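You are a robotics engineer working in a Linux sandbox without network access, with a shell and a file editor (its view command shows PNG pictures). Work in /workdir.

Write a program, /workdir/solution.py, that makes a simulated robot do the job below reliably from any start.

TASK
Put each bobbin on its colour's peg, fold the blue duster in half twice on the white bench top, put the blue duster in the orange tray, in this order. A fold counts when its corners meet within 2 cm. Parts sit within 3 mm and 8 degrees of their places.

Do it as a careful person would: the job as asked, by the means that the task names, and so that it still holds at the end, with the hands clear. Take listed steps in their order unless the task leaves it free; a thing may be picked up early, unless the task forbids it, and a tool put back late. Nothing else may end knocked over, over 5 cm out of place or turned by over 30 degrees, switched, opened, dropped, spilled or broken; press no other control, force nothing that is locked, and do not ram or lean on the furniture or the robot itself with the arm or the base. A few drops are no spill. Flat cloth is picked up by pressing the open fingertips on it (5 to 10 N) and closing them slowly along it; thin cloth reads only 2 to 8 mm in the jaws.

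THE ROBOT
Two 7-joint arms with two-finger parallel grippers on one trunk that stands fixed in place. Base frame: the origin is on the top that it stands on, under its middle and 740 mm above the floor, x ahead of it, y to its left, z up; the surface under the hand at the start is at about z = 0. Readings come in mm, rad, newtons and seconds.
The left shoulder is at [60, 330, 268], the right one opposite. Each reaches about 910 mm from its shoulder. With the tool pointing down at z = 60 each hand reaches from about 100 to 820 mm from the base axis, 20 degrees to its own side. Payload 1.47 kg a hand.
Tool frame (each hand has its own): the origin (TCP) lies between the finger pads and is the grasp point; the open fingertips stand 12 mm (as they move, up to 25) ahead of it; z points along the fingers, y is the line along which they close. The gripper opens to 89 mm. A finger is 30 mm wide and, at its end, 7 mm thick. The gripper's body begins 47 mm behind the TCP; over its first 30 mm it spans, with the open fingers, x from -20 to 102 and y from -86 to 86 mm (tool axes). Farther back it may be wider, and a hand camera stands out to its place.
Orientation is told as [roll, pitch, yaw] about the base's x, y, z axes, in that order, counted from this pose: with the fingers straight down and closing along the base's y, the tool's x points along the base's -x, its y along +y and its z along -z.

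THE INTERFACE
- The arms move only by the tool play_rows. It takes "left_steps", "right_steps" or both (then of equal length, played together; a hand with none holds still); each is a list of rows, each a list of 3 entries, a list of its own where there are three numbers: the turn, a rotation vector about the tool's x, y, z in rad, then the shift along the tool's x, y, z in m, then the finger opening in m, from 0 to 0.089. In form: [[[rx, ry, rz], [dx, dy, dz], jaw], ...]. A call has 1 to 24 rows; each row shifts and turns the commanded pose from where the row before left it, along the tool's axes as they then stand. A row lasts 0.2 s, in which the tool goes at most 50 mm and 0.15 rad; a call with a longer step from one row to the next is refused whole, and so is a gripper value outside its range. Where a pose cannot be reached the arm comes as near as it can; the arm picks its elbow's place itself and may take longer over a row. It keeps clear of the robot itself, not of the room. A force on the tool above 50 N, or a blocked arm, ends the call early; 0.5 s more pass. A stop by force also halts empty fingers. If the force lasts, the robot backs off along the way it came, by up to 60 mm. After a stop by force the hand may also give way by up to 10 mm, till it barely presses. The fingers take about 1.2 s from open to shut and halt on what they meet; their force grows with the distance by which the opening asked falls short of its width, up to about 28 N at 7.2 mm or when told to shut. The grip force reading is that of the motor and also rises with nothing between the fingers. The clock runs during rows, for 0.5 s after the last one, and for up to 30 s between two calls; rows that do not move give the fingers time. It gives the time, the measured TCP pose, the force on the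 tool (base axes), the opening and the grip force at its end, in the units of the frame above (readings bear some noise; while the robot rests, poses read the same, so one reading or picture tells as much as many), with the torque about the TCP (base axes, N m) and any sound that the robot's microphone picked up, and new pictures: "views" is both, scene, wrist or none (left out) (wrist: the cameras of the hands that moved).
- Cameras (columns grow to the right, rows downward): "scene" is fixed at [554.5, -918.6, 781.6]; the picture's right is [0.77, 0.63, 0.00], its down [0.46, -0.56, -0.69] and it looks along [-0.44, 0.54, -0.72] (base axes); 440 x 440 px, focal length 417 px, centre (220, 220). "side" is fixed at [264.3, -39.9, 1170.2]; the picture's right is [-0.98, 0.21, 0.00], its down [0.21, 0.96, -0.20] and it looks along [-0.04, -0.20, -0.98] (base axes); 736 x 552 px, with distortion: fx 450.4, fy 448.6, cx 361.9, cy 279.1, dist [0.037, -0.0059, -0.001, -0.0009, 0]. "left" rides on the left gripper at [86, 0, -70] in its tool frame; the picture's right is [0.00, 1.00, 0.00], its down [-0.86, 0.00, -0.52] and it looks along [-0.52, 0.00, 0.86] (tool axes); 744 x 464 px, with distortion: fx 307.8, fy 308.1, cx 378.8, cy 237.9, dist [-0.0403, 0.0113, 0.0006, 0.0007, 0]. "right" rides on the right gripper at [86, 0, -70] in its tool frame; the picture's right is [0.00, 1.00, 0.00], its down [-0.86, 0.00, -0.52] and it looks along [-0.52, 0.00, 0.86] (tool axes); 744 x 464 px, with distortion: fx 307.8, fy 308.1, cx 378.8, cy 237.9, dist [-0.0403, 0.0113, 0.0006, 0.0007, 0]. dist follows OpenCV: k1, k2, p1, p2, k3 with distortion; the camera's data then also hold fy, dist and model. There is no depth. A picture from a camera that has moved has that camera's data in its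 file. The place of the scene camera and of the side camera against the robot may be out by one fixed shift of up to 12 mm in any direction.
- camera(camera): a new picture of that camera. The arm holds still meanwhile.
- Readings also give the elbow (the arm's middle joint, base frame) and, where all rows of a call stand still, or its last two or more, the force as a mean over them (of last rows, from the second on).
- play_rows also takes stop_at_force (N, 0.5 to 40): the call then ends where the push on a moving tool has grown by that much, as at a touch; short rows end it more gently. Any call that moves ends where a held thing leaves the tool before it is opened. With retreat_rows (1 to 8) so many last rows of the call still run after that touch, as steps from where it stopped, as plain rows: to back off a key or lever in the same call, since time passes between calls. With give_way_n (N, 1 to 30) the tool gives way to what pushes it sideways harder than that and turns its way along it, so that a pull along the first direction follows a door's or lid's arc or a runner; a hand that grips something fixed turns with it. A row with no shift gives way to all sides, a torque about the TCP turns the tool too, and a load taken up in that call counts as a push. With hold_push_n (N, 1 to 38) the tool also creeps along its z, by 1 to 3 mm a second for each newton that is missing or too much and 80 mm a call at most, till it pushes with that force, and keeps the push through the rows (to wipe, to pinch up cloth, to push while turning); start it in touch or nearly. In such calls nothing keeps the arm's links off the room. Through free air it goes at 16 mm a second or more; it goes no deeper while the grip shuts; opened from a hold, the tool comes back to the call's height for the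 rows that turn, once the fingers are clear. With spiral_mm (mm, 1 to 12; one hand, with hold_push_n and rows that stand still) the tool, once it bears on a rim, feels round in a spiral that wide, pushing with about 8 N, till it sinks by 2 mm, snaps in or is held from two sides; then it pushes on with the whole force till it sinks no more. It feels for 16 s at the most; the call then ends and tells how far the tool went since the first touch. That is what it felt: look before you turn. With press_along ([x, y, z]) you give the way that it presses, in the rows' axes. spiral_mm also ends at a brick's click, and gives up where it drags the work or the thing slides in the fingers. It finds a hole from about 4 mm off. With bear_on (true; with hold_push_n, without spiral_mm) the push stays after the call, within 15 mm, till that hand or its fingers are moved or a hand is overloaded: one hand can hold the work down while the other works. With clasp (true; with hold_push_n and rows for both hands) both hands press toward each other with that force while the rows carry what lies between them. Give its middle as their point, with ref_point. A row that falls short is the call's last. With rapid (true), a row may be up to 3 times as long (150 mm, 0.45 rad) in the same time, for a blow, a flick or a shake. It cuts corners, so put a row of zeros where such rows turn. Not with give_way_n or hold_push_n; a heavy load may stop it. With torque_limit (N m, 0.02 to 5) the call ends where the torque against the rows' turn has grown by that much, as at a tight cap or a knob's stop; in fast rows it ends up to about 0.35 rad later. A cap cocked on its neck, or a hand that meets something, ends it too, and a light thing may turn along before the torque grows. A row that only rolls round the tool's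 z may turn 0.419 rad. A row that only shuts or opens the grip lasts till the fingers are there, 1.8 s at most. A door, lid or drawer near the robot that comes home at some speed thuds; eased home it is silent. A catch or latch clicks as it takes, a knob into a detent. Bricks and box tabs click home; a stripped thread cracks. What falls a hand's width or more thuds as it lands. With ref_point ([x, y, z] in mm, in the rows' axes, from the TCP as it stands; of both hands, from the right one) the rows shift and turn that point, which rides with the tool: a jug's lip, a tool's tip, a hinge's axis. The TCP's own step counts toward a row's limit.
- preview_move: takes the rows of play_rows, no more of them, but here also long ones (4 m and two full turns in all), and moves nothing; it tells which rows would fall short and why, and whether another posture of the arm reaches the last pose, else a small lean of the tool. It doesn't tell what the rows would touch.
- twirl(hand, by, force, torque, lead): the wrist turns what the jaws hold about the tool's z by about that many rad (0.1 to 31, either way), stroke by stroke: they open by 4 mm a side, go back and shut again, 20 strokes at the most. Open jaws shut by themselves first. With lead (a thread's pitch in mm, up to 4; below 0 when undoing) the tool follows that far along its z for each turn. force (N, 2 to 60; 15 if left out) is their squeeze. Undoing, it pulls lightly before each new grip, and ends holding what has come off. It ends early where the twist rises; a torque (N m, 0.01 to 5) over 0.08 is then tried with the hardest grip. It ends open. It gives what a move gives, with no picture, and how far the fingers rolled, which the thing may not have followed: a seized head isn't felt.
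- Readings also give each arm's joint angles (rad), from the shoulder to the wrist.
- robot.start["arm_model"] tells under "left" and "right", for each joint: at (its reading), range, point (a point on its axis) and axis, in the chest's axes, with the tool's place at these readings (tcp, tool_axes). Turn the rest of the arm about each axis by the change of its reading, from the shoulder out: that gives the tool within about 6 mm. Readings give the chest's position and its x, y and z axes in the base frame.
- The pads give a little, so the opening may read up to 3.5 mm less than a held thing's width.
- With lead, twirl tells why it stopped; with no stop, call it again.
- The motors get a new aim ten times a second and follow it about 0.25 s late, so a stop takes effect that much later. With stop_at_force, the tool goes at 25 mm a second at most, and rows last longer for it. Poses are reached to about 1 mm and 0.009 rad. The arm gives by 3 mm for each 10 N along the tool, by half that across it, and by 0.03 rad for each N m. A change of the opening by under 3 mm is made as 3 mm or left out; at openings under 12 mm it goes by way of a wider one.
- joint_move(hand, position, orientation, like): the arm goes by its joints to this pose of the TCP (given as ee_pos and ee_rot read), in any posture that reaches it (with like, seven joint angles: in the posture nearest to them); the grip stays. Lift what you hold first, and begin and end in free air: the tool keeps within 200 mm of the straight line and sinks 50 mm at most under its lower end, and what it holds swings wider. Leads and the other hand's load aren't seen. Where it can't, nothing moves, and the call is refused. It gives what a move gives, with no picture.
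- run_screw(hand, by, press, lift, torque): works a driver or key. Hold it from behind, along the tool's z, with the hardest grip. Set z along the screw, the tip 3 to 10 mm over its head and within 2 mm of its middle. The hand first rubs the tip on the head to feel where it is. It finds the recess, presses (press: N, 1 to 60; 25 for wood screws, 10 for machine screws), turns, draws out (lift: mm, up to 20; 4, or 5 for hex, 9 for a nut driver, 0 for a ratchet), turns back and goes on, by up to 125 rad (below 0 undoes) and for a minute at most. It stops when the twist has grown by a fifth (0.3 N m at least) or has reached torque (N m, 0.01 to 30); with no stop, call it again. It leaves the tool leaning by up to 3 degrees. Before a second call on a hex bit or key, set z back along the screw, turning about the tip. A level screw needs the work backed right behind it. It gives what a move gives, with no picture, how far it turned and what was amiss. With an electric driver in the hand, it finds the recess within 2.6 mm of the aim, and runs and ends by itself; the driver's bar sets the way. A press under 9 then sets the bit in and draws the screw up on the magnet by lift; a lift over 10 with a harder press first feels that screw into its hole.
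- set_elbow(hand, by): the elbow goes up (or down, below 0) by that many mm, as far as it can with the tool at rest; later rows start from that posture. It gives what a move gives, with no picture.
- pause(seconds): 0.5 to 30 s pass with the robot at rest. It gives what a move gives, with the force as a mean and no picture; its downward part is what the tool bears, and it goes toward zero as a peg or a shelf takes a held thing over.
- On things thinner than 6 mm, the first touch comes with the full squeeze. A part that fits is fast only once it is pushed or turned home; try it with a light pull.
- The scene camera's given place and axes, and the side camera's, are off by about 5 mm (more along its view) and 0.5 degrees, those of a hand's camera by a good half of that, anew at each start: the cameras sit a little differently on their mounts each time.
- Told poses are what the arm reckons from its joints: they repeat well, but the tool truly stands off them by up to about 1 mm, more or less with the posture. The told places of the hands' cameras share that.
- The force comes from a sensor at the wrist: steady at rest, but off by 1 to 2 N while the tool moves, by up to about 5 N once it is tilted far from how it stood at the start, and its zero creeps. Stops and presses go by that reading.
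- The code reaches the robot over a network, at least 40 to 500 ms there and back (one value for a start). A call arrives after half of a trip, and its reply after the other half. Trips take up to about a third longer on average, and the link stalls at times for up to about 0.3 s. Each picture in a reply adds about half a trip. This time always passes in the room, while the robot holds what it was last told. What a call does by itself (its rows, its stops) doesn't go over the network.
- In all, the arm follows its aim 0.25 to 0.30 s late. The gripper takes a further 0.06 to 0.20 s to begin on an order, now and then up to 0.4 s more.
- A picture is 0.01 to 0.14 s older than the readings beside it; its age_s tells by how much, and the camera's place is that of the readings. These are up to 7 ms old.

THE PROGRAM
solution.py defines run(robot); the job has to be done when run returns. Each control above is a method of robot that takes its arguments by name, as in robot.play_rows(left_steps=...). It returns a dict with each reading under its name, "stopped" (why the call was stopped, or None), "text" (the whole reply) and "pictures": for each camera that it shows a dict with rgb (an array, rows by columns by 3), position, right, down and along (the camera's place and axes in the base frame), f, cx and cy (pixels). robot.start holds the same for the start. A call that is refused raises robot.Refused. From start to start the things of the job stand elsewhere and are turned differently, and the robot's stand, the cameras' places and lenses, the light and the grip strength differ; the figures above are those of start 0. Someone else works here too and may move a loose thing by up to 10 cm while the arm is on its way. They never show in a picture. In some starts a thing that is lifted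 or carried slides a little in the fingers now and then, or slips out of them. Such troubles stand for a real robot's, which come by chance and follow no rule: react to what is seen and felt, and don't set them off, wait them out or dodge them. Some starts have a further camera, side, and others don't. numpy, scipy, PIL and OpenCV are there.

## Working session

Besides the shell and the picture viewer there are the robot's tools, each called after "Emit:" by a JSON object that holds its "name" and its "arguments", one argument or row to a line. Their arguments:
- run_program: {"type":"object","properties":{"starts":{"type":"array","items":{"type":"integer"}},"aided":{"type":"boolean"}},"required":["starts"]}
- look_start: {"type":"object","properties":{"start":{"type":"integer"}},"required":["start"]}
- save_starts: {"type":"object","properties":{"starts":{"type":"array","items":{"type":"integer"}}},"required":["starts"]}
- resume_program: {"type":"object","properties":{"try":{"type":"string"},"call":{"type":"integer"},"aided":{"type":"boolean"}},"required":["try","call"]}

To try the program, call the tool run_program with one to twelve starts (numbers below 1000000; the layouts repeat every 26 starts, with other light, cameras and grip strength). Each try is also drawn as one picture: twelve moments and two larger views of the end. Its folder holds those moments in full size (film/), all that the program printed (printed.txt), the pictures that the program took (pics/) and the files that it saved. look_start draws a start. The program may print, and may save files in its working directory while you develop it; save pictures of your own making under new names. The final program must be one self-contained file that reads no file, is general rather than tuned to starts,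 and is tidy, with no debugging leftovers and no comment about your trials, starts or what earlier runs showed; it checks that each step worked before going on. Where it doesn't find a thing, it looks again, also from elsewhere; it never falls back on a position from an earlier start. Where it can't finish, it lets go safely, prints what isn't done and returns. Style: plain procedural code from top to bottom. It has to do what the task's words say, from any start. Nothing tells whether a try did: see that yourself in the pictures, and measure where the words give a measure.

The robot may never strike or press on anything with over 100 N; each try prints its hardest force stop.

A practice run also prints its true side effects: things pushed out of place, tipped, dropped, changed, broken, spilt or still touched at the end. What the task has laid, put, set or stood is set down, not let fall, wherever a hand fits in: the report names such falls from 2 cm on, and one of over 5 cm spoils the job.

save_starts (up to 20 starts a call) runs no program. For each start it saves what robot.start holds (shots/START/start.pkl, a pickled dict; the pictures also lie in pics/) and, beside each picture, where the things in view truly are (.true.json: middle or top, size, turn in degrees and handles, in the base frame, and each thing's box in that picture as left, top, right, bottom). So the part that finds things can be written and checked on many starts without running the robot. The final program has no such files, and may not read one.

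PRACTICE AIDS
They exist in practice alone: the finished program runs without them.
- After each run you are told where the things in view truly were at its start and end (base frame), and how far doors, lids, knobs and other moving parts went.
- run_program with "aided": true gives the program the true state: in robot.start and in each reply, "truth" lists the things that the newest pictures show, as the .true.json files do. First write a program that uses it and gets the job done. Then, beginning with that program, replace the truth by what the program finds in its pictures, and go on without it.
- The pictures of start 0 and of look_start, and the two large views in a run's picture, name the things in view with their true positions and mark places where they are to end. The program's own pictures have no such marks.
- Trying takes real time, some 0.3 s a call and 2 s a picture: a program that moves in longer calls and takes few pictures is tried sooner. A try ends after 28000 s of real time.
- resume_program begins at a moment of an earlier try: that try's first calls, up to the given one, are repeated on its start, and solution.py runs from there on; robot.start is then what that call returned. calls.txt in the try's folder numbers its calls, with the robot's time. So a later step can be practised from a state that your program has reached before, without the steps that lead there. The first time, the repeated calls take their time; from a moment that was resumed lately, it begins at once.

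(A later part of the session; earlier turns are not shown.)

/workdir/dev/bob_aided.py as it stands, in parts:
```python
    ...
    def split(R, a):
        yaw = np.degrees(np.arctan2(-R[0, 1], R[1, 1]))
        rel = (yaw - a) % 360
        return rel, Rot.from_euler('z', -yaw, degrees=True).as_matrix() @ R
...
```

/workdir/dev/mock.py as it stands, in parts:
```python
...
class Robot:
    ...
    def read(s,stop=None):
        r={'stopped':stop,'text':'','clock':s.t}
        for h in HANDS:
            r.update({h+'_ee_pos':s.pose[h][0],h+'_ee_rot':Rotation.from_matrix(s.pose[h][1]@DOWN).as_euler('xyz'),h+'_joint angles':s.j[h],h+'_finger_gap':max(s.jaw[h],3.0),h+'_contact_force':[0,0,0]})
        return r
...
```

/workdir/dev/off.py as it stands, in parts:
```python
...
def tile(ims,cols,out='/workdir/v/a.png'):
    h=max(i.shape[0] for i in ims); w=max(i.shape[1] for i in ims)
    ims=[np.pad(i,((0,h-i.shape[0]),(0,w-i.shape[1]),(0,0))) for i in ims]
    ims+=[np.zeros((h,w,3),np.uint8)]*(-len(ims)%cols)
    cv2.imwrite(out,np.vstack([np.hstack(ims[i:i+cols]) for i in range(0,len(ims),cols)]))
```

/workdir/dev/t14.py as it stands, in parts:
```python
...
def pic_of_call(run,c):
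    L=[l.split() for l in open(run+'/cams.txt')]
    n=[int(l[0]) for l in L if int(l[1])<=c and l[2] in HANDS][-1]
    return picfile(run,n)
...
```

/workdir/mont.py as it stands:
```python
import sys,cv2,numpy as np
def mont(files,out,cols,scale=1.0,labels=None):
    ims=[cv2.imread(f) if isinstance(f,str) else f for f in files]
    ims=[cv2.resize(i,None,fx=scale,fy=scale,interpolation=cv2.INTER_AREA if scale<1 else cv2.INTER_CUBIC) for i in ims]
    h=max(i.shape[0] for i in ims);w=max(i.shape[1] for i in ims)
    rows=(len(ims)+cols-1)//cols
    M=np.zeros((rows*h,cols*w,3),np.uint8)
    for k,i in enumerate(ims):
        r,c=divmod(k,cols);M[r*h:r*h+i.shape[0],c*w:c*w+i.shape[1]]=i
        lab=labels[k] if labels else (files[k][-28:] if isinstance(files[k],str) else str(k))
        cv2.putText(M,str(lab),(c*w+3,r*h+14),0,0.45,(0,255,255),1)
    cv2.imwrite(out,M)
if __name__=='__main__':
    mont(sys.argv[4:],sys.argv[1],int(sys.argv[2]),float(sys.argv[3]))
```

```bash
cd /workdir && cat src/30_bobbins.py src/90_main.py dev/prelude.py dev/e8.py build.py
```

```text
# ---------------------------------------------------------------- looking about

def side_of(hand):
    return 1 if hand == "left" else -1


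def rise(hand, height):
    if place_of(hand)[2] < height - 5:
        go(hand, at(place_of(hand), height))


def park(hand):
    """Takes an empty hand out of the way, high over its own side of the bench."""
    rise(hand, 110)
    for azimuth, height in ((20, 400), (45, 400), (0, 450)):
        azimuth *= side_of(hand)
        if travel(hand, at(foot(hand) + 340 * toward(azimuth), height), pointing(azimuth + 180)):
            return


def lookouts(hand):
    """Views of the bench from high up, from one place after another."""
    rise(hand, 110)
    for azimuth, reach, height, pitch in ((20, 380, 380, 12), (75, 380, 380, 12), (-35, 380, 380, 12),
                                          (-65, 380, 330, 0), (0, 300, 280, -5), (50, 450, 280, 5), (100, 300, 300, 0)):
        azimuth *= side_of(hand)
        if travel(hand, at(foot(hand) + reach * toward(azimuth), height), pointing(azimuth + 180, pitch)):
            yield look(hand)


def look_at(hand, xy, distance, turn=0.0, aside=0.0):
    """A view of a place on the bench, with the camera turned from its outer side by about that much; or None."""
    for lean, twist in itertools.product((0.0, 15.0, 30.0), (1.0, 0.6)):
        yaw = heading(xy - foot(hand)) + 180 + turn * twist
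        axes = pointing(yaw, 22 - lean)
        sight = unit(axes @ vec(-0.39, 0, 0.92))
        place = at(xy + aside * across(toward(yaw)), 0) - distance * sight - axes @ vec(86, 0, -70)
        place[2] = max(place[2], HOVER)
        if travel(hand, place, axes):
            return look(hand)
    return None


def survey():
    """Finds the bench's front edge and the holder, and picks the hand for the bobbins."""
    for hand in HANDS:
        park(hand)
    for hand in HANDS[::-1]:
        views = []
        for view in lookouts(hand):
            views.append(view)
            front, length = max((bench_edge(v, 0, 1, (300, -900), (750, 900)) for v in views), key=lambda e: e[1])
            view["holder"] = search_holder(view, foot(hand) - (200, 520), foot(hand) + (420, 520), cell=4.0)
            pose, colours, score = max((v["holder"] for v in views), key=lambda h: h[2])
            trace("survey", hand, front, length, view["holder"])
            if len(views) >= 3 and length > 250 and score > 0.5:
                now.update({"front": front - 8, "holder": pose, "colours": colours, "survey": views})
                return min(HANDS, key=lambda h: norm(foot(h) - pose[:2]))
        park(hand)
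    raise GiveUp("the bobbin holder is not in sight")


def track_holder(view):
    """Brings the holder's pose up to date from a view; tells whether it was seen."""
    pose, count = fit_holder(view, now["holder"], (3.0, 1.5))
    if count < 110:
        rough, _, score = search_holder(view, now["holder"][:2] - 130, now["holder"][:2] + 130, now["colours"], now["seated"])
        other, other_count = fit_holder(view, rough)
        if score > 0.3 and other_count > count + 10:
            pose, count = other, other_count
    trace("holder", pose, count)
    if count >= 60:
        now["holder"] = vec(*pose[:2], now["holder"][2] + wrap(pose[2] - now["holder"][2]))
    return count >= 60


def find_holder(hand):
    views = (look_at(hand, now["holder"][:2], distance) for distance in (280, 380))
    if not any(view and track_holder(view) for view in itertools.chain(views, lookouts(hand))):
        raise GiveUp("the bobbin holder is lost from sight")


def calibrate_on_holder(hand):
    """Measures how the hand's camera sits on its mount."""
    for _ in range(3):
        views, poses = [], []
        for distance, turn, aside in ((260, -85, 40), (200, 0, 0), (260, 85, 40)):
            view = look_at(hand, now["holder"][:2], distance, turn, aside)
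            if view and track_holder(view):
                views.append(view)
                poses.append(now["holder"])
        if len(views) > 1 and np.ptp(poses, axis=0).max() < 16:
            correction, pose, spread = calibrate(views, poses)
            trace("calibration", correction, pose, spread)
            if spread < 1.2:
                now[hand + " camera"], now["holder"] = correction, pose
                return
        find_holder(hand)


# ---------------------------------------------------------------- bobbins

def peg_of(colour):
    return peg_places(now["holder"])[now["colours"].index(colour)]


def loose_bobbin(view, colour, low, high):
    """The foot (x, y, z) of an upright bobbin on the bench or the holder's plate, with its score; or None."""
    found = []
    for level in (0.0, PLATE_TOP):
        seen = see_bobbin(view, colour, low, high, level + BOBBIN_HEIGHT)
        if seen and level_at(seen[0]) == level and seen[1] > (0.38 if on_holder(seen[0], 25) else 0.1):
            found.append((at(seen[0], level), seen[1]))
    return max(found, key=lambda f: f[1], default=None)


def bobbin_anywhere(views, colour):
    found = (loose_bobbin(view, colour, (-200, -900), (now["front"], 900)) for view in views)
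    return max((f for f in found if f), key=lambda f: f[1], default=(None,))[0]


def obstacles_for(colour):
    loose = [(spot[:2], BOBBIN_RADIUS) for c, spot in now["spots"].items() if c != colour and spot is not None]
    return loose + [(peg_of(c), BOBBIN_RADIUS if c in now["seated"] else BORE_RADIUS) for c in COLOURS]


def finger_room(xy, axes, obstacles):
    """Room beside the open fingers, and under the camera if that hangs low, at a grip on a bobbin."""
    parts = [xy + side * 38 * axes[:2, 1] for side in (-1, 1)]
    if (axes @ vec(102, 0, -47))[2] < 12:
        parts.append(xy + (axes @ vec(95, 0, -55))[:2])
    return min([norm(part - spot) - radius for part in parts for spot, radius in obstacles] + [32.0])


def hover_posture(hand, place, axes):
    """A posture at hover height from which the hand can sink to a pose; or None."""
    other = other_balls(hand)
    low = posture(hand, place, axes, other)
    high = None if low is None else inverse(hand, at(place, HOVER), axes, low)
    return high if high is not None and clearance(hand, high, other) > 8 else None


def approaches(hand, spot, pitch, obstacles=()):
    """Tool poses and hover postures for taking or setting an upright bobbin, the best first."""
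    outward = heading(spot[:2] - foot(hand)) + 180
    merits = {turn: finger_room(spot[:2], pointing(outward + turn, pitch), obstacles) for turn in range(-150, 151, 15)}
    for turn in sorted(merits, key=lambda t: 0.06 * abs(t) - merits[t]):
        place, axes = spot + GRIP_HEIGHT * UP, pointing(outward + turn, pitch)
        joints = hover_posture(hand, place, axes) if merits[turn] > 12 else None
        if joints is not None:
            yield place, axes, joints


def hover_over(hand, choices):
    """Goes over the first of the poses to which the hand can then sink."""
    for place, axes, joints in itertools.islice(choices, 4):
        if travel(hand, at(place, HOVER), axes, joints, HOVER - 10) and reachable(hand, [(place, axes, None)]):
            return True
        if now["reading"]["stopped"] and gap_of(hand) < 30:
            break
    return False


def holds_bobbin(hand):
    return 33 < gap_of(hand) < 44 and now[hand + " jaw"] == 0


def low_way(hand, colour):
    """Marks that take a gripped bobbin toward its peg just over the bench, as far as the way is free."""
    start, axes, obstacles = place_of(hand) + SKIM * UP, axes_of(hand), obstacles_for(colour)
    ways = []
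    for aside in (0, 20, -20, 40, -40, 60, -60):
        direction, joints, end = toward(heading(peg_of(colour) - start[:2]) + aside), joints_of(hand), start
        for place in start + np.arange(12, 500, 12)[:, None] * at(direction, 0):
            joints = inverse(hand, place, axes, joints)
            if (joints is None or clearance(hand, joints) < 15 or on_holder(place[:2], 45) or room_at(place[:2]) < 30
                    or finger_room(place[:2], axes, obstacles) < 16
                    or min(norm(place[:2] - spot) - radius for spot, radius in obstacles) < BOBBIN_RADIUS + 12):
                break
            end = min(end, place, key=lambda p: norm(p[:2] - peg_of(colour)))
        ways.append([(start, axes, None), (end, axes, None)])
    return min(ways, key=lambda way: norm(way[-1][0][:2] - peg_of(colour)))


def grip_and_lift(hand, place, axes, colour=None):
    """Sinks round a bobbin, grips it and comes up again; one bound for its peg stays low while it can. Tells whether it is held."""
    if not go(hand, place, axes, 60.0, stop_at_force=10):
        go(hand, jaw=0.0)
    if holds_bobbin(hand) and colour:
        way = low_way(hand, colour)
        trace("skim", way[0][0], way[1][0], norm(way[1][0][:2] - peg_of(colour)))
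        move({hand: way}, step=20.0, least=2)
        now["spots"][colour] = at(place_of(hand), level_at(place_of(hand)[:2]))
    if not holds_bobbin(hand):
        go(hand, jaw=60.0)
    go(hand, at(place_of(hand), HOVER), axes, step=20.0)
    trace("lifted", gap_of(hand))
    return holds_bobbin(hand)


def take_bobbin(hand, colour):
    """From the hover, looks at an upright bobbin twice on the way down and takes it. Tells whether it is held."""
    axes = axes_of(hand)
    for tolerance in (14.0, 4.0):
        spot = now["spots"][colour]
        seen = loose_bobbin(look(hand), colour, spot[:2] - 15, spot[:2] + 15)
        trace("take", colour, spot, seen)
        if seen is None or norm(seen[0] - spot) > tolerance:
            rise(hand, HOVER + 60)
            seen = loose_bobbin(look(hand), colour, spot[:2] - 150, spot[:2] + 150)
            now["spots"][colour] = seen and seen[0]
            return False
        now["spots"][colour] = seen[0]
        if tolerance > 5:
            go(hand, seen[0] + (BOBBIN_HEIGHT + 34) * UP, axes, 60.0)
    return grip_and_lift(hand, now["spots"][colour] + GRIP_HEIGHT * UP, axes, colour)


def release_bobbin(hand, opening=53.0):
    go(hand, jaw=opening)
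    rise(hand, HOVER)


def seat_bobbin(hand, colour, pitch):
    """Carries the held bobbin to its peg and lowers it to the plate. Tells whether it got down."""
    for _ in range(4):
        if not holds_bobbin(hand) or not hover_over(hand, approaches(hand, at(peg_of(colour), PLATE_TOP), pitch)):
            return False
        planned, axes = peg_of(colour), axes_of(hand)
        if not track_holder(look(hand)):
            find_holder(hand)
        elif norm(peg_of(colour) - planned) < 12 and holds_bobbin(hand):
            aimed = peg_of(colour)
            go(hand, at(aimed, PEG_TOP + GRIP_HEIGHT + 13), axes)
            if track_holder(look(hand)) and norm(peg_of(colour) - aimed) < 3 and holds_bobbin(hand):
                seat = at(peg_of(colour), PLATE_TOP + GRIP_HEIGHT)
                truth_log("over peg", colour)
                move({hand: [(seat + (PEG_TOP - PLATE_TOP + 9) * UP, axes, None), (seat - 2 * UP, axes, None)]},
                     step=5.0, stop_at_force=8)
                trace("lowered", place_of(hand) - seat, now["reading"][hand + "_contact_force"])
                if place_of(hand)[2] > seat[2] + 15 and holds_bobbin(hand):
                    go(hand, least=3, hold_push_n=8, spiral_mm=5, press_along=(axes.T @ -UP).tolist())
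                    trace("spiral", place_of(hand) - seat)
                if place_of(hand)[2] < seat[2] + 15 and holds_bobbin(hand):
                    return True
            rise(hand, HOVER)
    return False


def free_spots(hand, colour):
    """Bare places within easy reach of a hand, the roomiest first."""
    xy = grid((100, -800), (now["front"], 800), 25.0).reshape(-1, 2)
    room = np.min([room_at(xy)] + [np.linalg.norm(xy - spot, axis=1) - radius for spot, radius in obstacles_for(colour)], axis=0)
    merit = np.minimum(room, 110) - 0.15 * np.abs(np.linalg.norm(xy - foot(hand), axis=1) - 330)
    return [xy[i] for i in np.argsort(-merit)[:150] if room[i] > 45 and not on_holder(xy[i], 40)]


def set_down(hand, colour, choices):
    """Stands the held bobbin on the bench, by the first of the poses that can be reached."""
    if holds_bobbin(hand) and hover_over(hand, choices) and holds_bobbin(hand):
        go(hand, at(place_of(hand), GRIP_HEIGHT + 18))
        go(hand, at(place_of(hand), 22), step=4.0, stop_at_force=4)
        now["spots"][colour] = at(place_of(hand), 0)
        release_bobbin(hand, 70.0)
    elif holds_bobbin(hand):
        raise GiveUp(f"there is no place to set the {colour} bobbin down")
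    else:
        go(hand, jaw=60.0)
        now["spots"][colour] = None


def helping_hands(hand):
    """The hand and then the other one, with the idle one out of the way."""
    yield hand
    park(hand)
    yield other_hand(hand)


def shift_bobbin(hand, colour):
    """Moves an awkwardly placed bobbin, with either hand, to where the given hand reaches it easily."""
    for helper in helping_hands(hand):
        for pitch in (0, -10, 15, -22, 30):
            if hover_over(helper, approaches(helper, now["spots"][colour], pitch, obstacles_for(colour))):
                if take_bobbin(helper, colour):
                    set_down(helper, colour, (choice for xy in free_spots(hand, colour)[::3]
                                              for choice in approaches(helper, at(xy, 0), pitch, obstacles_for(colour))))
                if helper != hand:
                    park(helper)
                return


def upright_poses(helper, hand, colour, pitch):
    """Poses with room for a hand that leans far over while it stands a bobbin up."""
    obstacles = obstacles_for(colour)
    for xy in free_spots(hand, colour)[::2]:
        for turn in (0, -30, 30, -60, 60, -90, 90):
            axes = pointing(heading(xy - foot(helper)) + 180 + turn, pitch)
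            behind = [xy - distance * unit(axes[:2, 2]) for distance in (55, 100, 150)]
            if all(norm(p - spot) > radius + 88 for p in behind for spot, radius in obstacles) and room_at(behind[0]) > 60:
                joints = hover_posture(helper, at(xy, 26), axes)
                if joints is not None:
                    yield at(xy, 26), axes, joints
                    break


def stand_up(hand, colour, pose):
    """Takes a bobbin that lies on its side by its winding, tips it upright and sets it down."""
    obstacles = obstacles_for(colour)
    for helper in helping_hands(hand):
        for pitch, flip in itertools.product((-8, 5, -16), (0, 180)):
            place, axes = at(pose, level_at(pose[:2]) + 31), pointing(pose[2] + flip, pitch)
            joints = hover_posture(helper, place, axes) if finger_room(pose[:2], axes, obstacles) > 9 else None
            if joints is None or not hover_over(helper, iter([(place, axes, joints)])):
                continue
            go(helper, jaw=60.0)
            seen = see_lying_bobbin(look(helper), colour, pose[:2] - 20, pose[:2] + 20, obstacles)
            trace("stand up", colour, pose, seen)
            if seen is not None and abs(wrap(2 * (seen[2] - pose[2]))) < 60:
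                axes = pointing(pose[2] + flip + wrap(2 * (seen[2] - pose[2])) / 2, pitch)
                place = at(seen, place[2]) - 10 * axes[:, 2] * (1, 1, 0)
                go(helper, at(place, 75), axes)
                if grip_and_lift(helper, place, axes):
                    set_down(helper, colour, upright_poses(helper, hand, colour, min(pitch + 72, 66)))
            if helper != hand:
                park(helper)
            return


def search_bobbin(hand, colour):
    """Looks all over the bench for a bobbin, and sets it upright if it lies on its side."""
    go(hand, jaw=OPEN)
    for view in lookouts(hand):
        now["spots"][colour] = bobbin_anywhere([view], colour)
        if now["spots"][colour] is not None:
            return
        pose = see_lying_bobbin(view, colour, (-200, -900), (now["front"], 900), obstacles_for(colour))
        if pose is not None:
            stand_up(hand, colour, pose)
            return


def is_seated(view, colour):
    top = PLATE_TOP + BOBBIN_HEIGHT
    seen = see_bobbin(view, colour, peg_of(colour) - 10, peg_of(colour) + 10, top)
    trace("seated", colour, seen, peg_of(colour))
    return seen is not None and norm(seen[0] - peg_of(colour)) < 5


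def put_bobbin(hand, colour):
    """One attempt at getting a bobbin onto its peg, or into a better place for that."""
    spot, obstacles = now["spots"][colour], obstacles_for(colour)
    if spot is None or (spot[2] > 0 and norm(spot[:2] - peg_of(colour)) < 10):
        view = look_at(hand, peg_of(colour), 220) if spot is not None else None
        if view and track_holder(view) and is_seated(view, colour):
            now["seated"].append(colour)
        else:
            search_bobbin(hand, colour)
        return
    pitches = sorted((0, -8, -15, -22, -26, 15), key=lambda p: now["failed"].count((colour, p)))
    pitches = (p for p in pitches if any(approaches(hand, at(peg_of(colour), PLATE_TOP), p)))
    pitch = next((p for p in pitches if any(approaches(hand, spot, p, obstacles))), None)
    trace("bobbin", colour, spot, "pitch", pitch)
    if pitch is None or now["failed"].count((colour, pitch)) > 1:
        shift_bobbin(hand, colour)
        now["failed"] = [entry for entry in now["failed"] if entry[0] != colour]
    elif not hover_over(hand, approaches(hand, spot, pitch, obstacles)):
        now["failed"].append((colour, pitch))
    elif take_bobbin(hand, colour):
        spot = now["spots"][colour]
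        if seat_bobbin(hand, colour, pitch):
            release_bobbin(hand)
            now["spots"][colour] = at(peg_of(colour), PLATE_TOP)
            if is_seated(look(hand), colour):
                now["seated"].append(colour)
        else:
            now["failed"] += [(colour, pitch)] * holds_bobbin(hand)
            set_down(hand, colour, approaches(hand, spot, pitch, obstacles))


def turn_of(hand, colour):
    """Pegs close to the arm come first, as the hand leans over the others there; then the bobbins nearest the holder."""
    spot = now["spots"][colour]
    return min(norm(peg_of(colour) - foot(hand)), 165), np.inf if spot is None else norm(spot[:2] - now["holder"][:2])


def put_bobbins(hand):
    calibrate_on_holder(hand)
    views = [{**view, **corrected(view["told"], now[hand + " camera"])} for view in now.pop("survey")]
    now["spots"] = {colour: bobbin_anywhere(views, colour) for colour in COLOURS}
    map_room(views)
    trace("spots", now["spots"])
    for colour in sorted(COLOURS, key=lambda c: turn_of(hand, c)) * 3:
        for _ in range(5):
            if colour not in now["seated"]:
                put_bobbin(hand, colour)
    missing = [colour for colour in COLOURS if colour not in now["seated"]]
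    if missing:
        raise GiveUp("these bobbins are not on their pegs: " + ", ".join(missing))


# ---------------------------------------------------------------- the job

def begin(robot):
    now.clear()
    now.update({"robot": robot, "reading": robot.start, "front": 500.0, "seated": [], "failed": [], "missed": [], "tray": vec(300, 200, 0)})
    read_arm_model(robot.start)
    for hand in HANDS:
        now[hand + " jaw"], now[hand + " camera"] = min(gap_of(hand), OPEN), np.zeros(6)


def run(robot):
    begin(robot)
    try:
        hand = survey()
        put_bobbins(hand)
        go(hand, jaw=OPEN)
        keep('bobbins')
        fold_duster()
    except GiveUp as reason:
        trace("GAVE UP", reason)
        print("Not done:", reason)


import time as _time, pickle as _pickle
np.set_printoptions(precision=1, suppress=True, linewidth=200)
_T0 = _time.time()
def _fmt(a):
    if isinstance(a, (float, np.floating)): return f"{a:.2f}"
    if isinstance(a, (tuple, list)): return "(" + ", ".join(_fmt(b) for b in a) + ")"
    if isinstance(a, dict): return "{" + ", ".join(f"{k}: {_fmt(b)}" for k, b in a.items()) + "}"
    return str(a)
def trace(*a):
    if a[0][0] == '?' and not a[1]: return
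    with open('log.txt', 'a') as f:
        print(f"[{now['reading']['clock']:.0f}|{_time.time()-_T0:.0f}|c{_N[0]}]", *[_fmt(b) for b in a], file=f)
_N = [0]
_PIC = [0]
_CLOCK = [0]
_STATES = []
_TRUTH = {}
class Spy:
    def __init__(self, robot): self.r = robot; self.start = robot.start; self.Refused = robot.Refused; self.note(robot.start)
    def note(self, r):
        for t in (r.get('truth') or []): _TRUTH[t['name']] = t
    def __getattr__(self, name):
        f = getattr(self.r, name)
        def g(*a, **k):
            r = f(*a, **k); _N[0] += 1; self.note(r)
            if r.get('stopped') and 'as much as was asked' not in str(r['stopped']):
                trace("STOPPED", name, r['stopped'][:110], *[r.get(h + x) for h in HANDS for x in ('_ee_pos', '_contact_force', '_joint angles')])
            if name == 'camera':
                _PIC[0] += 1
                with open('cams.txt', 'a') as c: print(_PIC[0], _N[0], k['camera'], gap_of('left'), gap_of('right'), file=c)
            if 'clock' in r: _CLOCK[0] = r['clock']
            return r
        return g
def truth_log(tag, colour):
    t = _TRUTH.get(colour + ' wire bobbin')
    if t: trace("   truth", tag, t['centre'], t.get('tilt'), "peg", peg_of(colour), "H", _TRUTH['bobbin holder']['centre'], _TRUTH['bobbin holder']['yaw'])
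_begin = begin
def begin(robot): _begin(Spy(robot))
def cloth_truth():
    now["robot"].camera(camera="side")
    return _TRUTH.get('blue duster')
def cloth_log(tag, duster=None, scene=False):
    if duster: trace("   seen", 'pic', _PIC[0], 'area %.2f' % (duster['area'] / DUSTER ** 2), [(c['tip'].round().astype(int).tolist(), round(c['score'], 2)) for c in duster['corners'][:4]])
    if 'truth' not in now["robot"].start: return
    if not duster: now["robot"].camera(camera="scene")
    d = _TRUTH.get('blue duster')
    trace("   cloth", tag, np.array(d['own_corners']).round().astype(int).tolist(), d['lies_open'], 'top', int(d['top_z']),
          *[f"{h[0]}={(place_of(h) + 25 * axes_of(h)[:, 2]).round().astype(int).tolist()}/{gap_of(h)}" for h in HANDS if now[h + ' jaw'] < 70])
def keep(tag):
    with open(f'state_{tag}.pkl', 'wb') as f:
        _pickle.dump({'_clock': _CLOCK[0], '_tag': tag, **{k: v for k, v in now.items() if k not in ('robot', 'reading', 'survey')}}, f)
    trace("KEPT", tag, _CLOCK[0])
def restore():
    import base64, zlib
    clock = now['reading']['clock']
    if clock < 1: return None
    states = [_pickle.loads(zlib.decompress(base64.b64decode(s))) for s in _STATES]
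    state = min(states, key=lambda s: abs(s['_clock'] - clock))
    trace("RESTORED", state['_tag'], state['_clock'], clock)
    now.update({k: v for k, v in state.items() if k[0] != '_'})
    return state['_tag']
_run = run
def run(robot):
    rng = np.random.default_rng(int(robot.start['pictures']['scene']['f'] * 1000 + abs(robot.start['pictures']['scene']['position'][0]) * 10))
    TUNE.update(square=bool(rng.integers(2)), low=float(rng.choice([5, 10])), rounds=4)
    TUNE['jaw2'], TUNE['depth2'] = [(60.0, 22.0), (80.0, 30.0)][rng.integers(2)]
    with open('log.txt', 'a') as f: print('TUNE', TUNE, file=f)
    try:
        _run(robot)
    except Exception:
        import traceback
        trace("CRASH", traceback.format_exc())
import sys, glob, re
src = ''.join(open(f).read() for f in sorted(glob.glob('/workdir/src/*.py')))
if sys.argv[1:] == ['final']:
    import ast
    drop = set()
    for node in ast.walk(ast.parse(src)):
        if isinstance(node, ast.Expr) and isinstance(node.value, ast.Call) and getattr(node.value.func, 'id', '') in ('trace', 'truth_log', 'keep', 'cloth_log'):
            drop |= set(range(node.lineno, node.end_lineno + 1))
    src = ''.join(l for i, l in enumerate(src.splitlines(True), 1) if i not in drop)
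else:
    src += open('/workdir/dev/prelude.py').read() + ''.join('\n' + open(f).read() for f in sys.argv[1:] if f.endswith('.py'))
    import pickle, zlib, base64, os
    for f in sys.argv[1:]:
        if f.endswith('.pkl'):
            s = pickle.load(open(f, 'rb')); s.pop('room', None)
            calls = [l.split() for l in open(os.path.dirname(f) + '/calls.txt') if l[0].isdigit()]
            if '_clock' not in s:
                tag = os.path.basename(f)[6:-4]
                line = [l for l in open(os.path.dirname(f) + '/log.txt') if 'KEPT ' + tag in l][0]
                t = float(line[1:].split('|')[0])
                s['_tag'], s['_clock'] = tag, max(float(c[1]) for c in calls if float(c[1]) < t + 0.8)
            print(f, 'call', [(c[0], c[1], c[3]) for c in calls if abs(float(c[1]) - s['_clock']) < 0.25])
            src += '_STATES.append(%r)\n' % base64.b64encode(zlib.compress(pickle.dumps(s))).decode()
compile(src, 'solution.py', 'exec')
open('/workdir/solution.py', 'w').write(src)
print(len(src.splitlines()), 'lines')
```

```bash
cd /workdir && ls runs | tail -14 && ls runs/012_start12 | head -20 && sed -n 280,300p runs/012_start12/calls.txt | cut -c1-260 && cat dev/st.py && python3 -W ignore dev/st.py 012 | cut -c1-250
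```

```text
011_start50
011_start7
012_start12
012_start21
012_start23
012_start26
012_start29
012_start34
012_start36
012_start37
012_start41
012_start5
012_start50
012_start7
calls.txt
cams.txt
film
film.png
log.txt
pics
printed.txt
solution.py
state_bobbins.pkl
280 487.0 s play_rows
281 489.4 s play_rows
282 492.5 s joint_move
283 492.7 s camera
284 494.0 s play_rows
285 495.7 s play_rows
286 498.1 s play_rows
287 499.3 s play_rows
288 509.1 s play_rows
289 510.5 s play_rows
290 510.7 s camera
291 514.2 s play_rows
292 517.0 s play_rows
293 517.2 s camera
294 522.9 s play_rows
295 525.5 s play_rows
296 529.1 s play_rows
297 530.9 s play_rows
298 532.6 s play_rows
exec(open('/workdir/dev/off.py').read())
import re
for f in sorted(glob.glob(f'runs/{sys.argv[1]}_start*/log.txt')):
    for l in open(f):
        if 'STOPPED' in l and 'it sank' not in l:
            t=[np.array(eval(x)) for x in re.findall(r'\(([-0-9., ]+)\)',l)][-6:]
            h='left' if 'left hand' in l else 'right'; k=0 if h=='left' else 3
            now['front']=truth(int(f.split('start')[1].split('/')[0]))['white bench top']['top'][0]+340
            why='slip' if 'left the tool' in l else l.split('hand): ')[1][:45]
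            print(f.split('/')[1][9:],l.split(']')[0],l.split()[2],h,why,t[k].round(),*((t[k+1],t[k+2],'clear %.0f'%clearance(h,t[k+2])) if why!='slip' else ()))
12 [438|1456|c258 play_rows right the arm was blocked (forearm on something out [ 206. -476.  112.] [0.6 2.1 0.2] [-0.42 -0.93 -0.46  3.05 -0.43  1.02 -0.61] clear -12
12 [531|1831|c298 play_rows right the force on the tool passed its limit at 50  [ 221. -291.   89.] [-0.1  0.1 -0.1] [ 0.59 -0.63 -0.46  2.96 -0.22  1.12  2.57] clear 66
21 [72|167|c42 play_rows right slip [  63. -468.   92.]
21 [149|266|c92 play_rows right slip [  53. -517.  118.]
21 [230|422|c164 play_rows right slip [ 176. -588.   53.]
23 [128|216|c86 joint_move right slip [  21. -568.  122.]
23 [231|382|c158 joint_move right slip [ 205. -586.  152.]
26 [297|829|c177 play_rows right the arm was blocked (forearm on something out [ 232. -478.  140.] [-0.4  1.6 -0.5] [ 0.04 -1.07 -0.76  2.91 -0.69  1.24 -0.22] clear -34
26 [491|1624|c267 play_rows left slip [342. -57.  25.]
34 [81|148|c48 play_rows right slip [ 229. -408.   53.]
34 [468|1613|c255 play_rows right the arm was blocked (forearm on something out [ 246. -471.  146.] [ 0.1  1.5 -0.2] [ 0.14 -1.06 -0.79  2.88 -0.7   1.25  0.08] clear -26
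36 [345|1117|c229 play_rows left slip [446. 132.  64.]
36 [438|1270|c292 play_rows left slip [447. 128.  53.]
41 [108|198|c71 play_rows right the arm was blocked (upper arm on something o [ 192. -225.  103.] [ 0.8  0.3 -1.4] [ 0.22 -0.86  0.27  3.05  0.41  1.18  0.5 ] clear -40
41 [109|200|c72 joint_move right slip [ 290. -136.  186.]
```

```bash
cd /workdir && cat dev/mock.py dev/off.py dev/lg.py dev/t11.py dev/t14.py
```

```text
exec(open('/workdir/dev/off.py').read())
np.set_printoptions(precision=0)
layout=int(sys.argv[1]); T=truth(layout)
FRONT=T['white bench top']['top'][0]+340; TY=T['white bench top']['top'][1]+385; TX=FRONT-190
LO=np.array([-300.,-1100.])
def base():
    im=np.zeros((1100,2100,3),np.uint8); im[:]=(40,65,55)
    im[int(FRONT-680-LO[0]):int(FRONT-LO[0]), int(TY-1025-LO[1]):int(TY+255-LO[1])]=165
    im[int(TX-136-LO[0]):int(TX+136-LO[0]), int(TY-136-LO[1]):int(TY+136-LO[1])]=(160,85,45)
    return im
def poly(pts,ang=0):
    im=base(); m=np.zeros(im.shape[:2],np.uint8)
    cv2.fillPoly(m,[(np.array(pts)-LO)[:,::-1].round().astype(np.int32)],1)
    X,Y=np.nonzero(m); s=(X*toward(ang)[0]+Y*toward(ang)[1])%33<6
    im[X,Y]=np.where(s[:,None],(110,120,135),(50,65,95)); return im
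yc=TY-350
rect=lambda x0,x1,y0,y1:[(x0,y0),(x1,y0),(x1,y1),(x0,y1)]
x=FRONT-130; yl=min(TY-176,150)-60; ya=TY-136-32-16
STATES={'heap':poly([(x-110,yc-60),(x+20,yc-140),(x+80,yc-20),(x+40,yc+100),(x-90,yc+90)],20),
 'kite':poly([(x,yl),(x+95,yl-95),(x,yl-490),(x-95,yl-95)],45), 'tri':poly([(FRONT-240,ya),(FRONT-60,ya-210),(FRONT-240,ya-360),(FRONT-250,ya-440)],40),
 'half':poly(rect(FRONT-240,FRONT-48,yc-182,yc+182)), 'quarter':poly(rect(FRONT-240,FRONT-48,yc,yc+182)), 'tray':poly(rect(TX-95,TX+95,TY-95,TY+95))}
W=['heap']; TAG=['']; worst={}
def cloth_log(tag,duster=None,scene=False):
    print('   LOG',tag,{k:(round(v[0]),v[1]) for k,v in worst.items()}, round(robot.t)); worst.clear()
    W[0]={'hanging':'kite','taut':'tri' if W[0]=='kite' else 'half','over2':'quarter','over tray':'tray'}.get(tag,W[0])
def keep(t): pass
def trace(*a):
    if a[0] in ('lower','pair','stretched','box','edge','bench end','tray'): print(str(a).replace('np.float64','').replace('array','')[:170])
st=pickle.load(open('/workdir/shots/0/start.pkl','rb'))
class Robot:
    class Refused(Exception): pass
    def __init__(s):
        s.start=st; s.j={h:np.array(st[h+'_joint angles']) for h in HANDS}; s.jaw={h:89. for h in HANDS}
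        s.pose={h:forward(h,s.j[h])[:2] for h in HANDS}; s.t=0
    def read(s,stop=None):
        r={'stopped':stop,'text':'','clock':s.t}
        for h in HANDS:
            r.update({h+'_ee_pos':s.pose[h][0],h+'_ee_rot':Rotation.from_matrix(s.pose[h][1]@DOWN).as_euler('xyz'),h+'_joint angles':s.j[h],h+'_finger_gap':max(s.jaw[h],3.0),h+'_contact_force':[0,0,0]})
        return r
    def pause(s,seconds): s.t+=seconds; return s.read()
    def preview_move(s,**k): return s.read()
    def joint_move(s,hand,position,orientation,like):
        s.j[hand]=np.array(like); s.pose[hand]=forward(hand,s.j[hand])[:2]; s.t+=2; return s.read()
    def play_rows(s,**k):
        s.t+=0.7
        for i in range(len(k.get('left_steps') or k['right_steps'])):
            s.t+=0.2
            for h in HANDS:
                if h+'_steps' not in k: continue
                r,d,jaw=k[h+'_steps'][i]; p,R=s.pose[h]
                assert norm(d)<=0.05 and norm(r)<=0.15 and 0<=jaw<=0.089,(r,d,jaw)
                s.pose[h]=(p+R@d*1000,R@Rotation.from_rotvec(r).as_matrix()); s.jaw[h]=jaw*1000
                j=inverse(h,*s.pose[h],s.j[h])
                if j is None: print('   UNREACH',h,s.pose[h][0],s.j[h].round(2).tolist())
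                else: s.j[h]=j
                c=clearance(h,s.j[h],arm_balls(other_hand(h),s.j[other_hand(h)]))
                if c<worst.get(h,(999,))[0]: worst[h]=(c,s.pose[h][0].round().tolist())
                if 'stop_at_force' in k and s.pose[h][0][2]<26: return s.read('touch')
        return s.read()
    def camera(s,camera):
        p,R=s.pose[camera]; F=R@np.array([[0,1,0],[-0.8554,0,-0.518],[-0.518,0,0.8554]]).T
        pic={'position':p+R@[86,0,-70],'right':F[:,0],'down':F[:,1],'along':F[:,2],'f':308,'cx':372,'cy':232,'rgb':None}
        v=corrected(pic,np.zeros(6)); px=np.dstack(np.meshgrid(np.arange(744),np.arange(464))).reshape(-1,2)
        xy=(on_level(v,px,2.0)-LO).reshape(464,744,2).astype(np.float32)
        pic['rgb']=cv2.remap(STATES[W[0]],xy[...,1],xy[...,0],cv2.INTER_LINEAR)
        return {'pictures':{camera:pic}}
robot=Robot(); begin(robot); now['reading']=robot.read()
h=T['bobbin holder']; now.update(front=FRONT,holder=vec(*h['centre'][:2],h['yaw']),colours=list(COLOURS))
TUNE['rounds']=4; TUNE['square']=len(sys.argv)>2
fold_duster(); print('time',robot.t)
import sys, glob, json, pickle, os
src=''.join(open(f).read() for f in sorted(glob.glob('/workdir/src/*.py')))
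def trace(*a): print(*a)
exec(src)
np.set_printoptions(precision=2,suppress=True,linewidth=200)
read_arm_model(pickle.load(open('/workdir/shots/0/start.pkl','rb')))
now['front']=500.0
def truth(i):
    T = {}
    for j in (i%26, i%26 + 26):
        for f in glob.glob(f'/workdir/shots/{j}/pics/*.true.json'):
            for t in json.load(open(f))['things']: T[t['name']] = t
    return T
def loadview(f, gap=89, corr=np.zeros(6)):
    c = json.load(open(f.replace('.png', '.json')))
    c['rgb'] = cv2.imread(f)[:, :, ::-1].copy()
    v = corrected(c, corr)
    if 'scene' in f or 'side' in f:
        v['free']=np.full(c['rgb'].shape[:2],255,np.uint8); return v
    cam=np.array([[0,1,0],[-0.8554,0,-0.518],[-0.518,0,0.8554]]).T
    R=v['frame']@cam.T; p=v['place']-R@[86,0,-70]
    now['reading']={'right_ee_pos':p,'right_ee_rot':Rotation.from_matrix(R@DOWN).as_euler('xyz'),'right_finger_gap':gap}
    v['free']=free_of_fingers(v,'right'); v['tcp']=p; v['tool']=R
    return v
sys.path.insert(0,'/workdir')
from mont import mont
def load_state(run):
    f=sorted(glob.glob(run+'/state_*.pkl'))
    if f:
        s=pickle.load(open(f[0],'rb')); now.update({k:s[k] for k in ('front','holder','colours','left camera','right camera')})
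def draw_duster(f, gap=89, true=None, lo=None, size=(300,620), scale=1.0):
    hand='left' if 'left' in f else 'right'
    v=loadview(f,gap,now.get(hand+' camera',np.zeros(6))); d=see_duster(v)
    mid=d['middle'] if d else v['tcp'][:2]
    lo=mid-np.array(size)/2 if lo is None else np.array(lo,float)
    xy=grid(lo,lo+np.array(size)-0.01,1/scale); c,seen=sample(v,xy,3.0)
    im=np.ascontiguousarray(np.clip(c[...,::-1]*1.2,0,255).astype(np.uint8))
    px=lambda p:(int(round((p[1]-lo[1])*scale)),int(round((p[0]-lo[0])*scale)))
    if d:
        for p,h in zip(d['outline'][::2],d['hidden'][::2]): cv2.circle(im,px(p),0,(0,0,0) if h else (0,255,255),-1)
        for k in d['corners']:
            col=(0,200,0) if k['score']>0.35 else (0,0,255)
            if k['score']>0.1:
                for e,l in zip(k['edges'],k['lengths']): cv2.line(im,px(k['tip']),px(k['tip']+e*l),col,1)
            cv2.putText(im,'%d'%(100*k['score']),px(k['tip']-k['inward']*14+vec(4,-8)),0,0.45,col,1)
    for t in (true if true is not None else []): cv2.circle(im,px(t),4+int(min(t[2],60)/6),(255,0,255),1)
    cv2.putText(im,f.split('runs/')[-1].replace('/pics','').replace('start',''),(2,12),0,0.4,(0,0,0),1)
    return im,d
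def tile(ims,cols,out='/workdir/v/a.png'):
    h=max(i.shape[0] for i in ims); w=max(i.shape[1] for i in ims)
    ims=[np.pad(i,((0,h-i.shape[0]),(0,w-i.shape[1]),(0,0))) for i in ims]
    ims+=[np.zeros((h,w,3),np.uint8)]*(-len(ims)%cols)
    cv2.imwrite(out,np.vstack([np.hstack(ims[i:i+cols]) for i in range(0,len(ims),cols)]))
import sys,re
for s in sys.argv[1:]:
    L=open(f'/workdir/runs/{s}/log.txt').read()
    print('==',s,L.split('\n')[0][5:60])
    for l in L[L.find('KEPT bobbins'):].split('\n')[1:]:
        if re.search('touched|refused|tray \(|bench end',l) or not l: continue
        l=re.sub(r'^\[(\d+)\|\d+\|c(\d+)\]\s+',r'c\2 ',l).replace(', ',',')
        l=re.sub(r'(\d)\.\d\b(?!\d)',r'\1',l) if 'corner' in l or 'pair' in l or 'lower' in l else l
        if ' seen ' in l: l=l[:95]
        if 'cloth pinched' in l: l=re.sub(r'\(\(.*\)\) [\d.]+ top \d+',lambda m:'near '+str(min((round(sum((a-b)**2 for a,b in zip(c,eval(re.search(l.split()[3][0]+r'=(\[.*?\])',l).group(1))))**.5) for c in eval(m.group(0).split(')) ')[0]+'))')))),l)
        if 'corner' in l: l=re.sub(r'\(\d+\.\d+,\d+\.\d+,\d+\.\d+\)\)','',l).replace('.00','')
        print(l.replace('cloth ','').replace('  ',' ')[:170])
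exec(open('/workdir/dev/off.py').read())
import re
def picfile(run,n):
    L=[l.split() for l in open(run+'/cams.txt')]
    fs=sorted(glob.glob(run+'/pics/*.png')); fs=[f for f in fs if '/000_' not in f]
    return fs[n-1], float(L[n-1][3 if L[n-1][2]=='left' else 4])
def surveys(run):
    L=open(run+'/log.txt').readlines()
    for a,b in zip(L,L[1:]+['']):
        if ' seen pic' in a:
            n=int(re.search(r'pic (\d+)',a).group(1))
            tr=np.array(eval(re.search(r'\(\(.*?\)\)',b).group(0)),float) if ' cloth ' in b else None
            yield (*picfile(run,n),tr,re.search(r'c\d+',a).group(0)+' '+(b.split()[2] if ' cloth ' in b else ''))
def one(f,g,tr,tag,scale=0.55):
    im=draw_duster(f,g,tr,size=(380,560),scale=scale)[0]; cv2.putText(im,tag,(2,im.shape[0]-4),0,0.45,(255,255,255),1); return im
if __name__=='__main__':
    ims=[]
    for s in sys.argv[1:]:
        run=f'runs/{s}'; load_state(run)
        ims.append([one(*x) for x in list(surveys(run))[:8]])
    n=max(map(len,ims))
    tile([c[i] if i<len(c) else c[0]*0 for i in range(n) for c in ims],len(ims))
exec(open('/workdir/dev/t11.py').read().split("if __name__")[0])
def pic_of_call(run,c):
    L=[l.split() for l in open(run+'/cams.txt')]
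    n=[int(l[0]) for l in L if int(l[1])<=c and l[2] in HANDS][-1]
    return picfile(run,n)
if __name__=='__main__':
  ims=[]
  for a in sys.argv[1:]:
    s,c=a.split(':'); run='runs/'+s; load_state(run)
    f,g=pic_of_call(run,int(c))
    v=loadview(f,g)
    ims.append(cv2.resize(cv2.imread(f),(481,300)))
    ims.append(draw_duster(f,g,lo=v['tcp'][:2]-100,size=(200,200),scale=1.5)[0])
  tile([np.hstack(ims[i:i+2]) for i in range(0,len(ims),2)],2)
```

```bash
cd /workdir && grep -n "yellow" runs/012_start21/log.txt | head -3; awk '/bobbin yellow/{f=1} f{print; n++} n>42{exit}' runs/012_start21/log.txt | cut -c1-210; grep -n -B8 -A3 "upper arm" runs/012_start41/log.txt | cut -c1-200
```

```text
2:[8|12|c5] survey right 463.50 1143.00 ([  82. -500.   30.], (blue, green, white, black, yellow, red), 0.42)
3:[10|17|c7] survey right 463.50 1143.00 ([  22. -536.   27.], (red, white, green, blue, black, yellow), 0.82)
4:[14|26|c10] survey right 463.50 1143.00 ([  82. -500.   27.], (white, green, red, black, yellow, blue), 0.53)
[26|68|c17] bobbin yellow [ 386.4 -553.7    0. ] pitch -15
[38|81|c21] take yellow [ 386.4 -553.7    0. ] ([ 387.1 -552.6    0. ], 0.98)
[39|84|c23] take yellow [ 387.1 -552.6    0. ] ([ 387.4 -552.6    0. ], 0.97)
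[43|89|c25] skim [ 386.5 -552.    52.9] [ 207.6 -571.7   52.9] 174.27
[47|97|c27] lifted 39.90
[49|102|c30] holder [  18.9 -534.4   27.1] 205
[50|105|c32] holder [  18.9 -534.2   27.1] 198
[50|105|c32]    truth over peg (64.00, -488.00, 73.00) 0 peg [  64. -473.] H (20.00, -535.00, 24.00) 27.00
[51|106|c33] lowered [ 0.3 -0.2 47.8] (0.20, 1.40, -2.20)
[68|137|c34] spiral [ 4.7  0.1 46.9]
[70|142|c38] holder [  18.7 -534.5   27.1] 200
[71|145|c40] holder [  18.7 -534.4   27.1] 198
[71|145|c40]    truth over peg (63.00, -484.00, 73.00) 13 peg [  63.7 -473.1] H (20.00, -535.00, 24.00) 27.00
[72|147|c41] lowered [ 0.6 -1.1 46. ] (0.20, 1.30, -2.20)
[72|167|c42] STOPPED play_rows stopped in row 3 (right hand): the held thing left the tool; the commanded pose is now the measured one (379.20, 446.20, 400.20) (-0.20, 0.00, -0.10) (-0.33, -0.43, -0.01, 1.96, -
[84|167|c42] spiral [-1.   5.3 39.4]
[100|192|c54] stand up yellow [  54.7 -518.8  -89.9] [  55.7 -514.3  -88.5]
[105|198|c58] lifted 60.10
[119|218|c68] stand up yellow [  54.7 -519.4   90. ] [  50.9 -516.    67.4]
[124|225|c72] lifted 60.10
[144|256|c88] stand up yellow [  53.  -519.8  -89.9] [  53.  -515.8  -90. ]
[149|266|c92] STOPPED play_rows stopped in row 4 (right hand): the held thing left the tool; the commanded pose is now the measured one (379.20, 446.10, 400.30) (-0.40, 0.10, -0.20) (-0.33, -0.43, -0.01, 1.96, 
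[150|266|c92] lifted 23.80
[150|266|c92] bobbin black [ 253.6 -487.9    0. ] pitch -8
[152|270|c95] take black [ 253.6 -487.9    0. ] ([ 252.4 -486.8    0. ], 0.69)
[154|273|c97] take black [ 252.4 -486.8    0. ] ([ 252.2 -486.4    0. ], 0.52)
[158|278|c99] skim [ 252.  -486.3   53.5] [ 168.2 -492.3   53.5] 165.43
[161|283|c101] lifted 40.90
[163|289|c104] holder [  16.7 -533.    27.9] 261
[164|292|c106] holder [  16.8 -533.3   27.9] 262
[164|292|c106]    truth over peg (1.00, -504.00, 83.00) 0 peg [   0.9 -503.2] H (18.00, -534.00, 24.00) 28.00
[166|294|c107] lowered [-0.3 -1.5 35.3] (0.00, 0.40, -1.90)
[166|299|c108] STOPPED play_rows stopped in row 3 (right hand): it sank and bears again, or is held from two sides; the commanded pose is now t (379.20, 446.20, 400.30) (-0.20, 0.20, -0.10) (-0.33, -0.43, -0.01
[168|299|c108] spiral [ 0.4 -0.9 24.3]
[170|305|c112] holder [  16.8 -533.2   27.9] 264
[171|308|c114] holder [  16.9 -533.3   27.9] 257
[171|308|c114]    truth over peg (0.00, -505.00, 84.00) 6 peg [   1.  -503.3] H (18.00, -534.00, 24.00) 28.00
[173|311|c115] lowered [ 0.3 -0.5 23.2] (0.00, -0.10, -4.50)
[173|316|c116] STOPPED play_rows stopped in row 3 (right hand): it sank and bears again, or is held from two sides; the commanded pose is now t (379.20, 446.10, 400.30) (-0.40, 0.00, -0.10) (-0.33, -0.43, -0.01
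[176|316|c116] spiral [ 0.8  0.6 13.7]
[179|320|c119] seated black ([   1.  -503.5], 0.68) [   1.  -503.3]
[179|320|c119] bobbin blue [ 286.2 -641.6    0. ] pitch 0
[181|325|c122] take blue [ 286.2 -641.6    0. ] ([ 284.7 -640.     0. ], 0.87)
31-[81|152|c57] lowered [ 0.3 -0.1 34.1] (3.80, 0.00, -3.20)
32-[81|171|c58] STOPPED play_rows stopped in row 3 (right hand): it sank and bears again, or is held from two sides; the commanded pose is now t (379.70, 446.20, 399.90) (-0.30, 0.10, 0.30) (-0.33, -0
33-[91|171|c58] spiral [ 1.9 -1.4 -0.5]
34-[93|176|c61] seated blue ([ 102.5 -209.5], 0.97) [ 101.4 -209.5]
35-[93|176|c61] bobbin yellow [ 370.4 -434.7    0. ] pitch -15
36-[97|182|c65] take yellow [ 370.4 -434.7    0. ] ([ 370.3 -434.7    0. ], 0.92)
37-[99|185|c67] take yellow [ 370.3 -434.7    0. ] ([ 370.1 -434.7    0. ], 0.97)
38-[104|190|c69] skim [ 370.6 -434.5   52.8] [ 192.3 -223.8   52.8] 227.69
39:[108|198|c71] STOPPED play_rows stopped in row 4 (right hand): the arm was blocked (upper arm on something outside); the commanded pose is now (379.60, 446.10, 399.90) (-0.40, 0.00, 0.40) (-0.33, -
40-[109|198|c71] lifted 40.70
41-[109|200|c72] STOPPED joint_move stopped (right hand): the held thing left the tool; the commanded pose is now the measured one (379.30, 447.60, 400.10) (-0.30, -0.30, 0.40) (-0.33, -0.43, -0.02, 1
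42-[110|200|c72] ?sweep stopped (right hand): the held thing left the tool; the commanded pose is now the measured one [ 340.8 -105.   198. ] (0.44, -0.39, 0.09, 2.54, 0.27, 1.20, 0.69)
```

```bash
cd /workdir && cat > dev/t16.py <<'E'
exec(open('/workdir/dev/t14.py').read().split("if __name__=='__main__':\n  ims")[0])
ims=[]
for a in sys.argv[1:]:
    s,c=a.split(':'); run='runs/'+s
    f,g=pic_of_call(run,int(c))
    ims.append(cv2.resize(cv2.imread(f),(481,300)))
tile(ims,3)
E
python3 -W ignore dev/t16.py 012_start21:30 012_start21:32 012_start21:40 012_start21:104 012_start21:106 012_start21:114; ls runs/012_start21/state* ; tail -22 runs/012_start21/log.txt | cut -c1-170
```

```text
[240|436|c174] take green [ 196.7 -615.     0. ] ([ 196.7 -615.2    0. ], 0.89)
[241|439|c176] take green [ 196.7 -615.2    0. ] ([ 196.6 -615.1    0. ], 0.74)
[245|445|c178] skim [ 196.6 -615.2   53.4] [ 112.6 -616.8   53.4] 87.69
[249|452|c180] lifted 40.30
[250|456|c183] holder [  16.6 -533.4   27.8] 226
[251|460|c185] holder [  17.1 -533.6   27.8] 217
[251|460|c185]    truth over peg (93.00, -533.00, 84.00) 0 peg [  93.1 -532. ] H (18.00, -534.00, 24.00) 28.00
[254|466|c186] lowered [-0.   0.3  0.2] (0.40, 0.80, -2.30)
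[257|472|c189] seated green ([  92.3 -531.9], 0.96) [  93.1 -532. ]
[257|472|c189] bobbin red [ 313.8 -829.6    0. ] pitch 0
[260|478|c193] take red [ 313.8 -829.6    0. ] ([ 312.3 -827.     0. ], 0.90)
[261|482|c195] take red [ 312.3 -827.     0. ] ([ 312.1 -826.9    0. ], 0.87)
[266|487|c197] skim [ 311.9 -826.3   53.1] [  54.  -650.7   53.1] 98.23
[271|499|c199] lifted 40.90
[273|503|c202] holder [  16.6 -533.1   27.8] 127
[274|506|c204] holder [  16.6 -533.2   27.8] 136
[274|506|c204]    truth over peg (-28.00, -595.00, 84.00) 0 peg [ -27.7 -595. ] H (18.00, -534.00, 24.00) 28.00
[276|511|c205] lowered [ 0.8 -0.2 22.5] (-0.10, 0.40, -2.20)
[276|523|c206] STOPPED play_rows stopped in row 3 (right hand): it sank and bears again, or is held from two sides; the commanded pose is now t (379.20, 446.20, 400.30) (
[280|523|c206] spiral [1.2 1.7 0. ]
[282|527|c209] seated red ([ -27.3 -595.2], 0.95) [ -27.7 -595. ]
[368|676|c270] GAVE UP these bobbins are not on their pegs: yellowls: cannot access 'runs/012_start21/state*': No such file or directory
```

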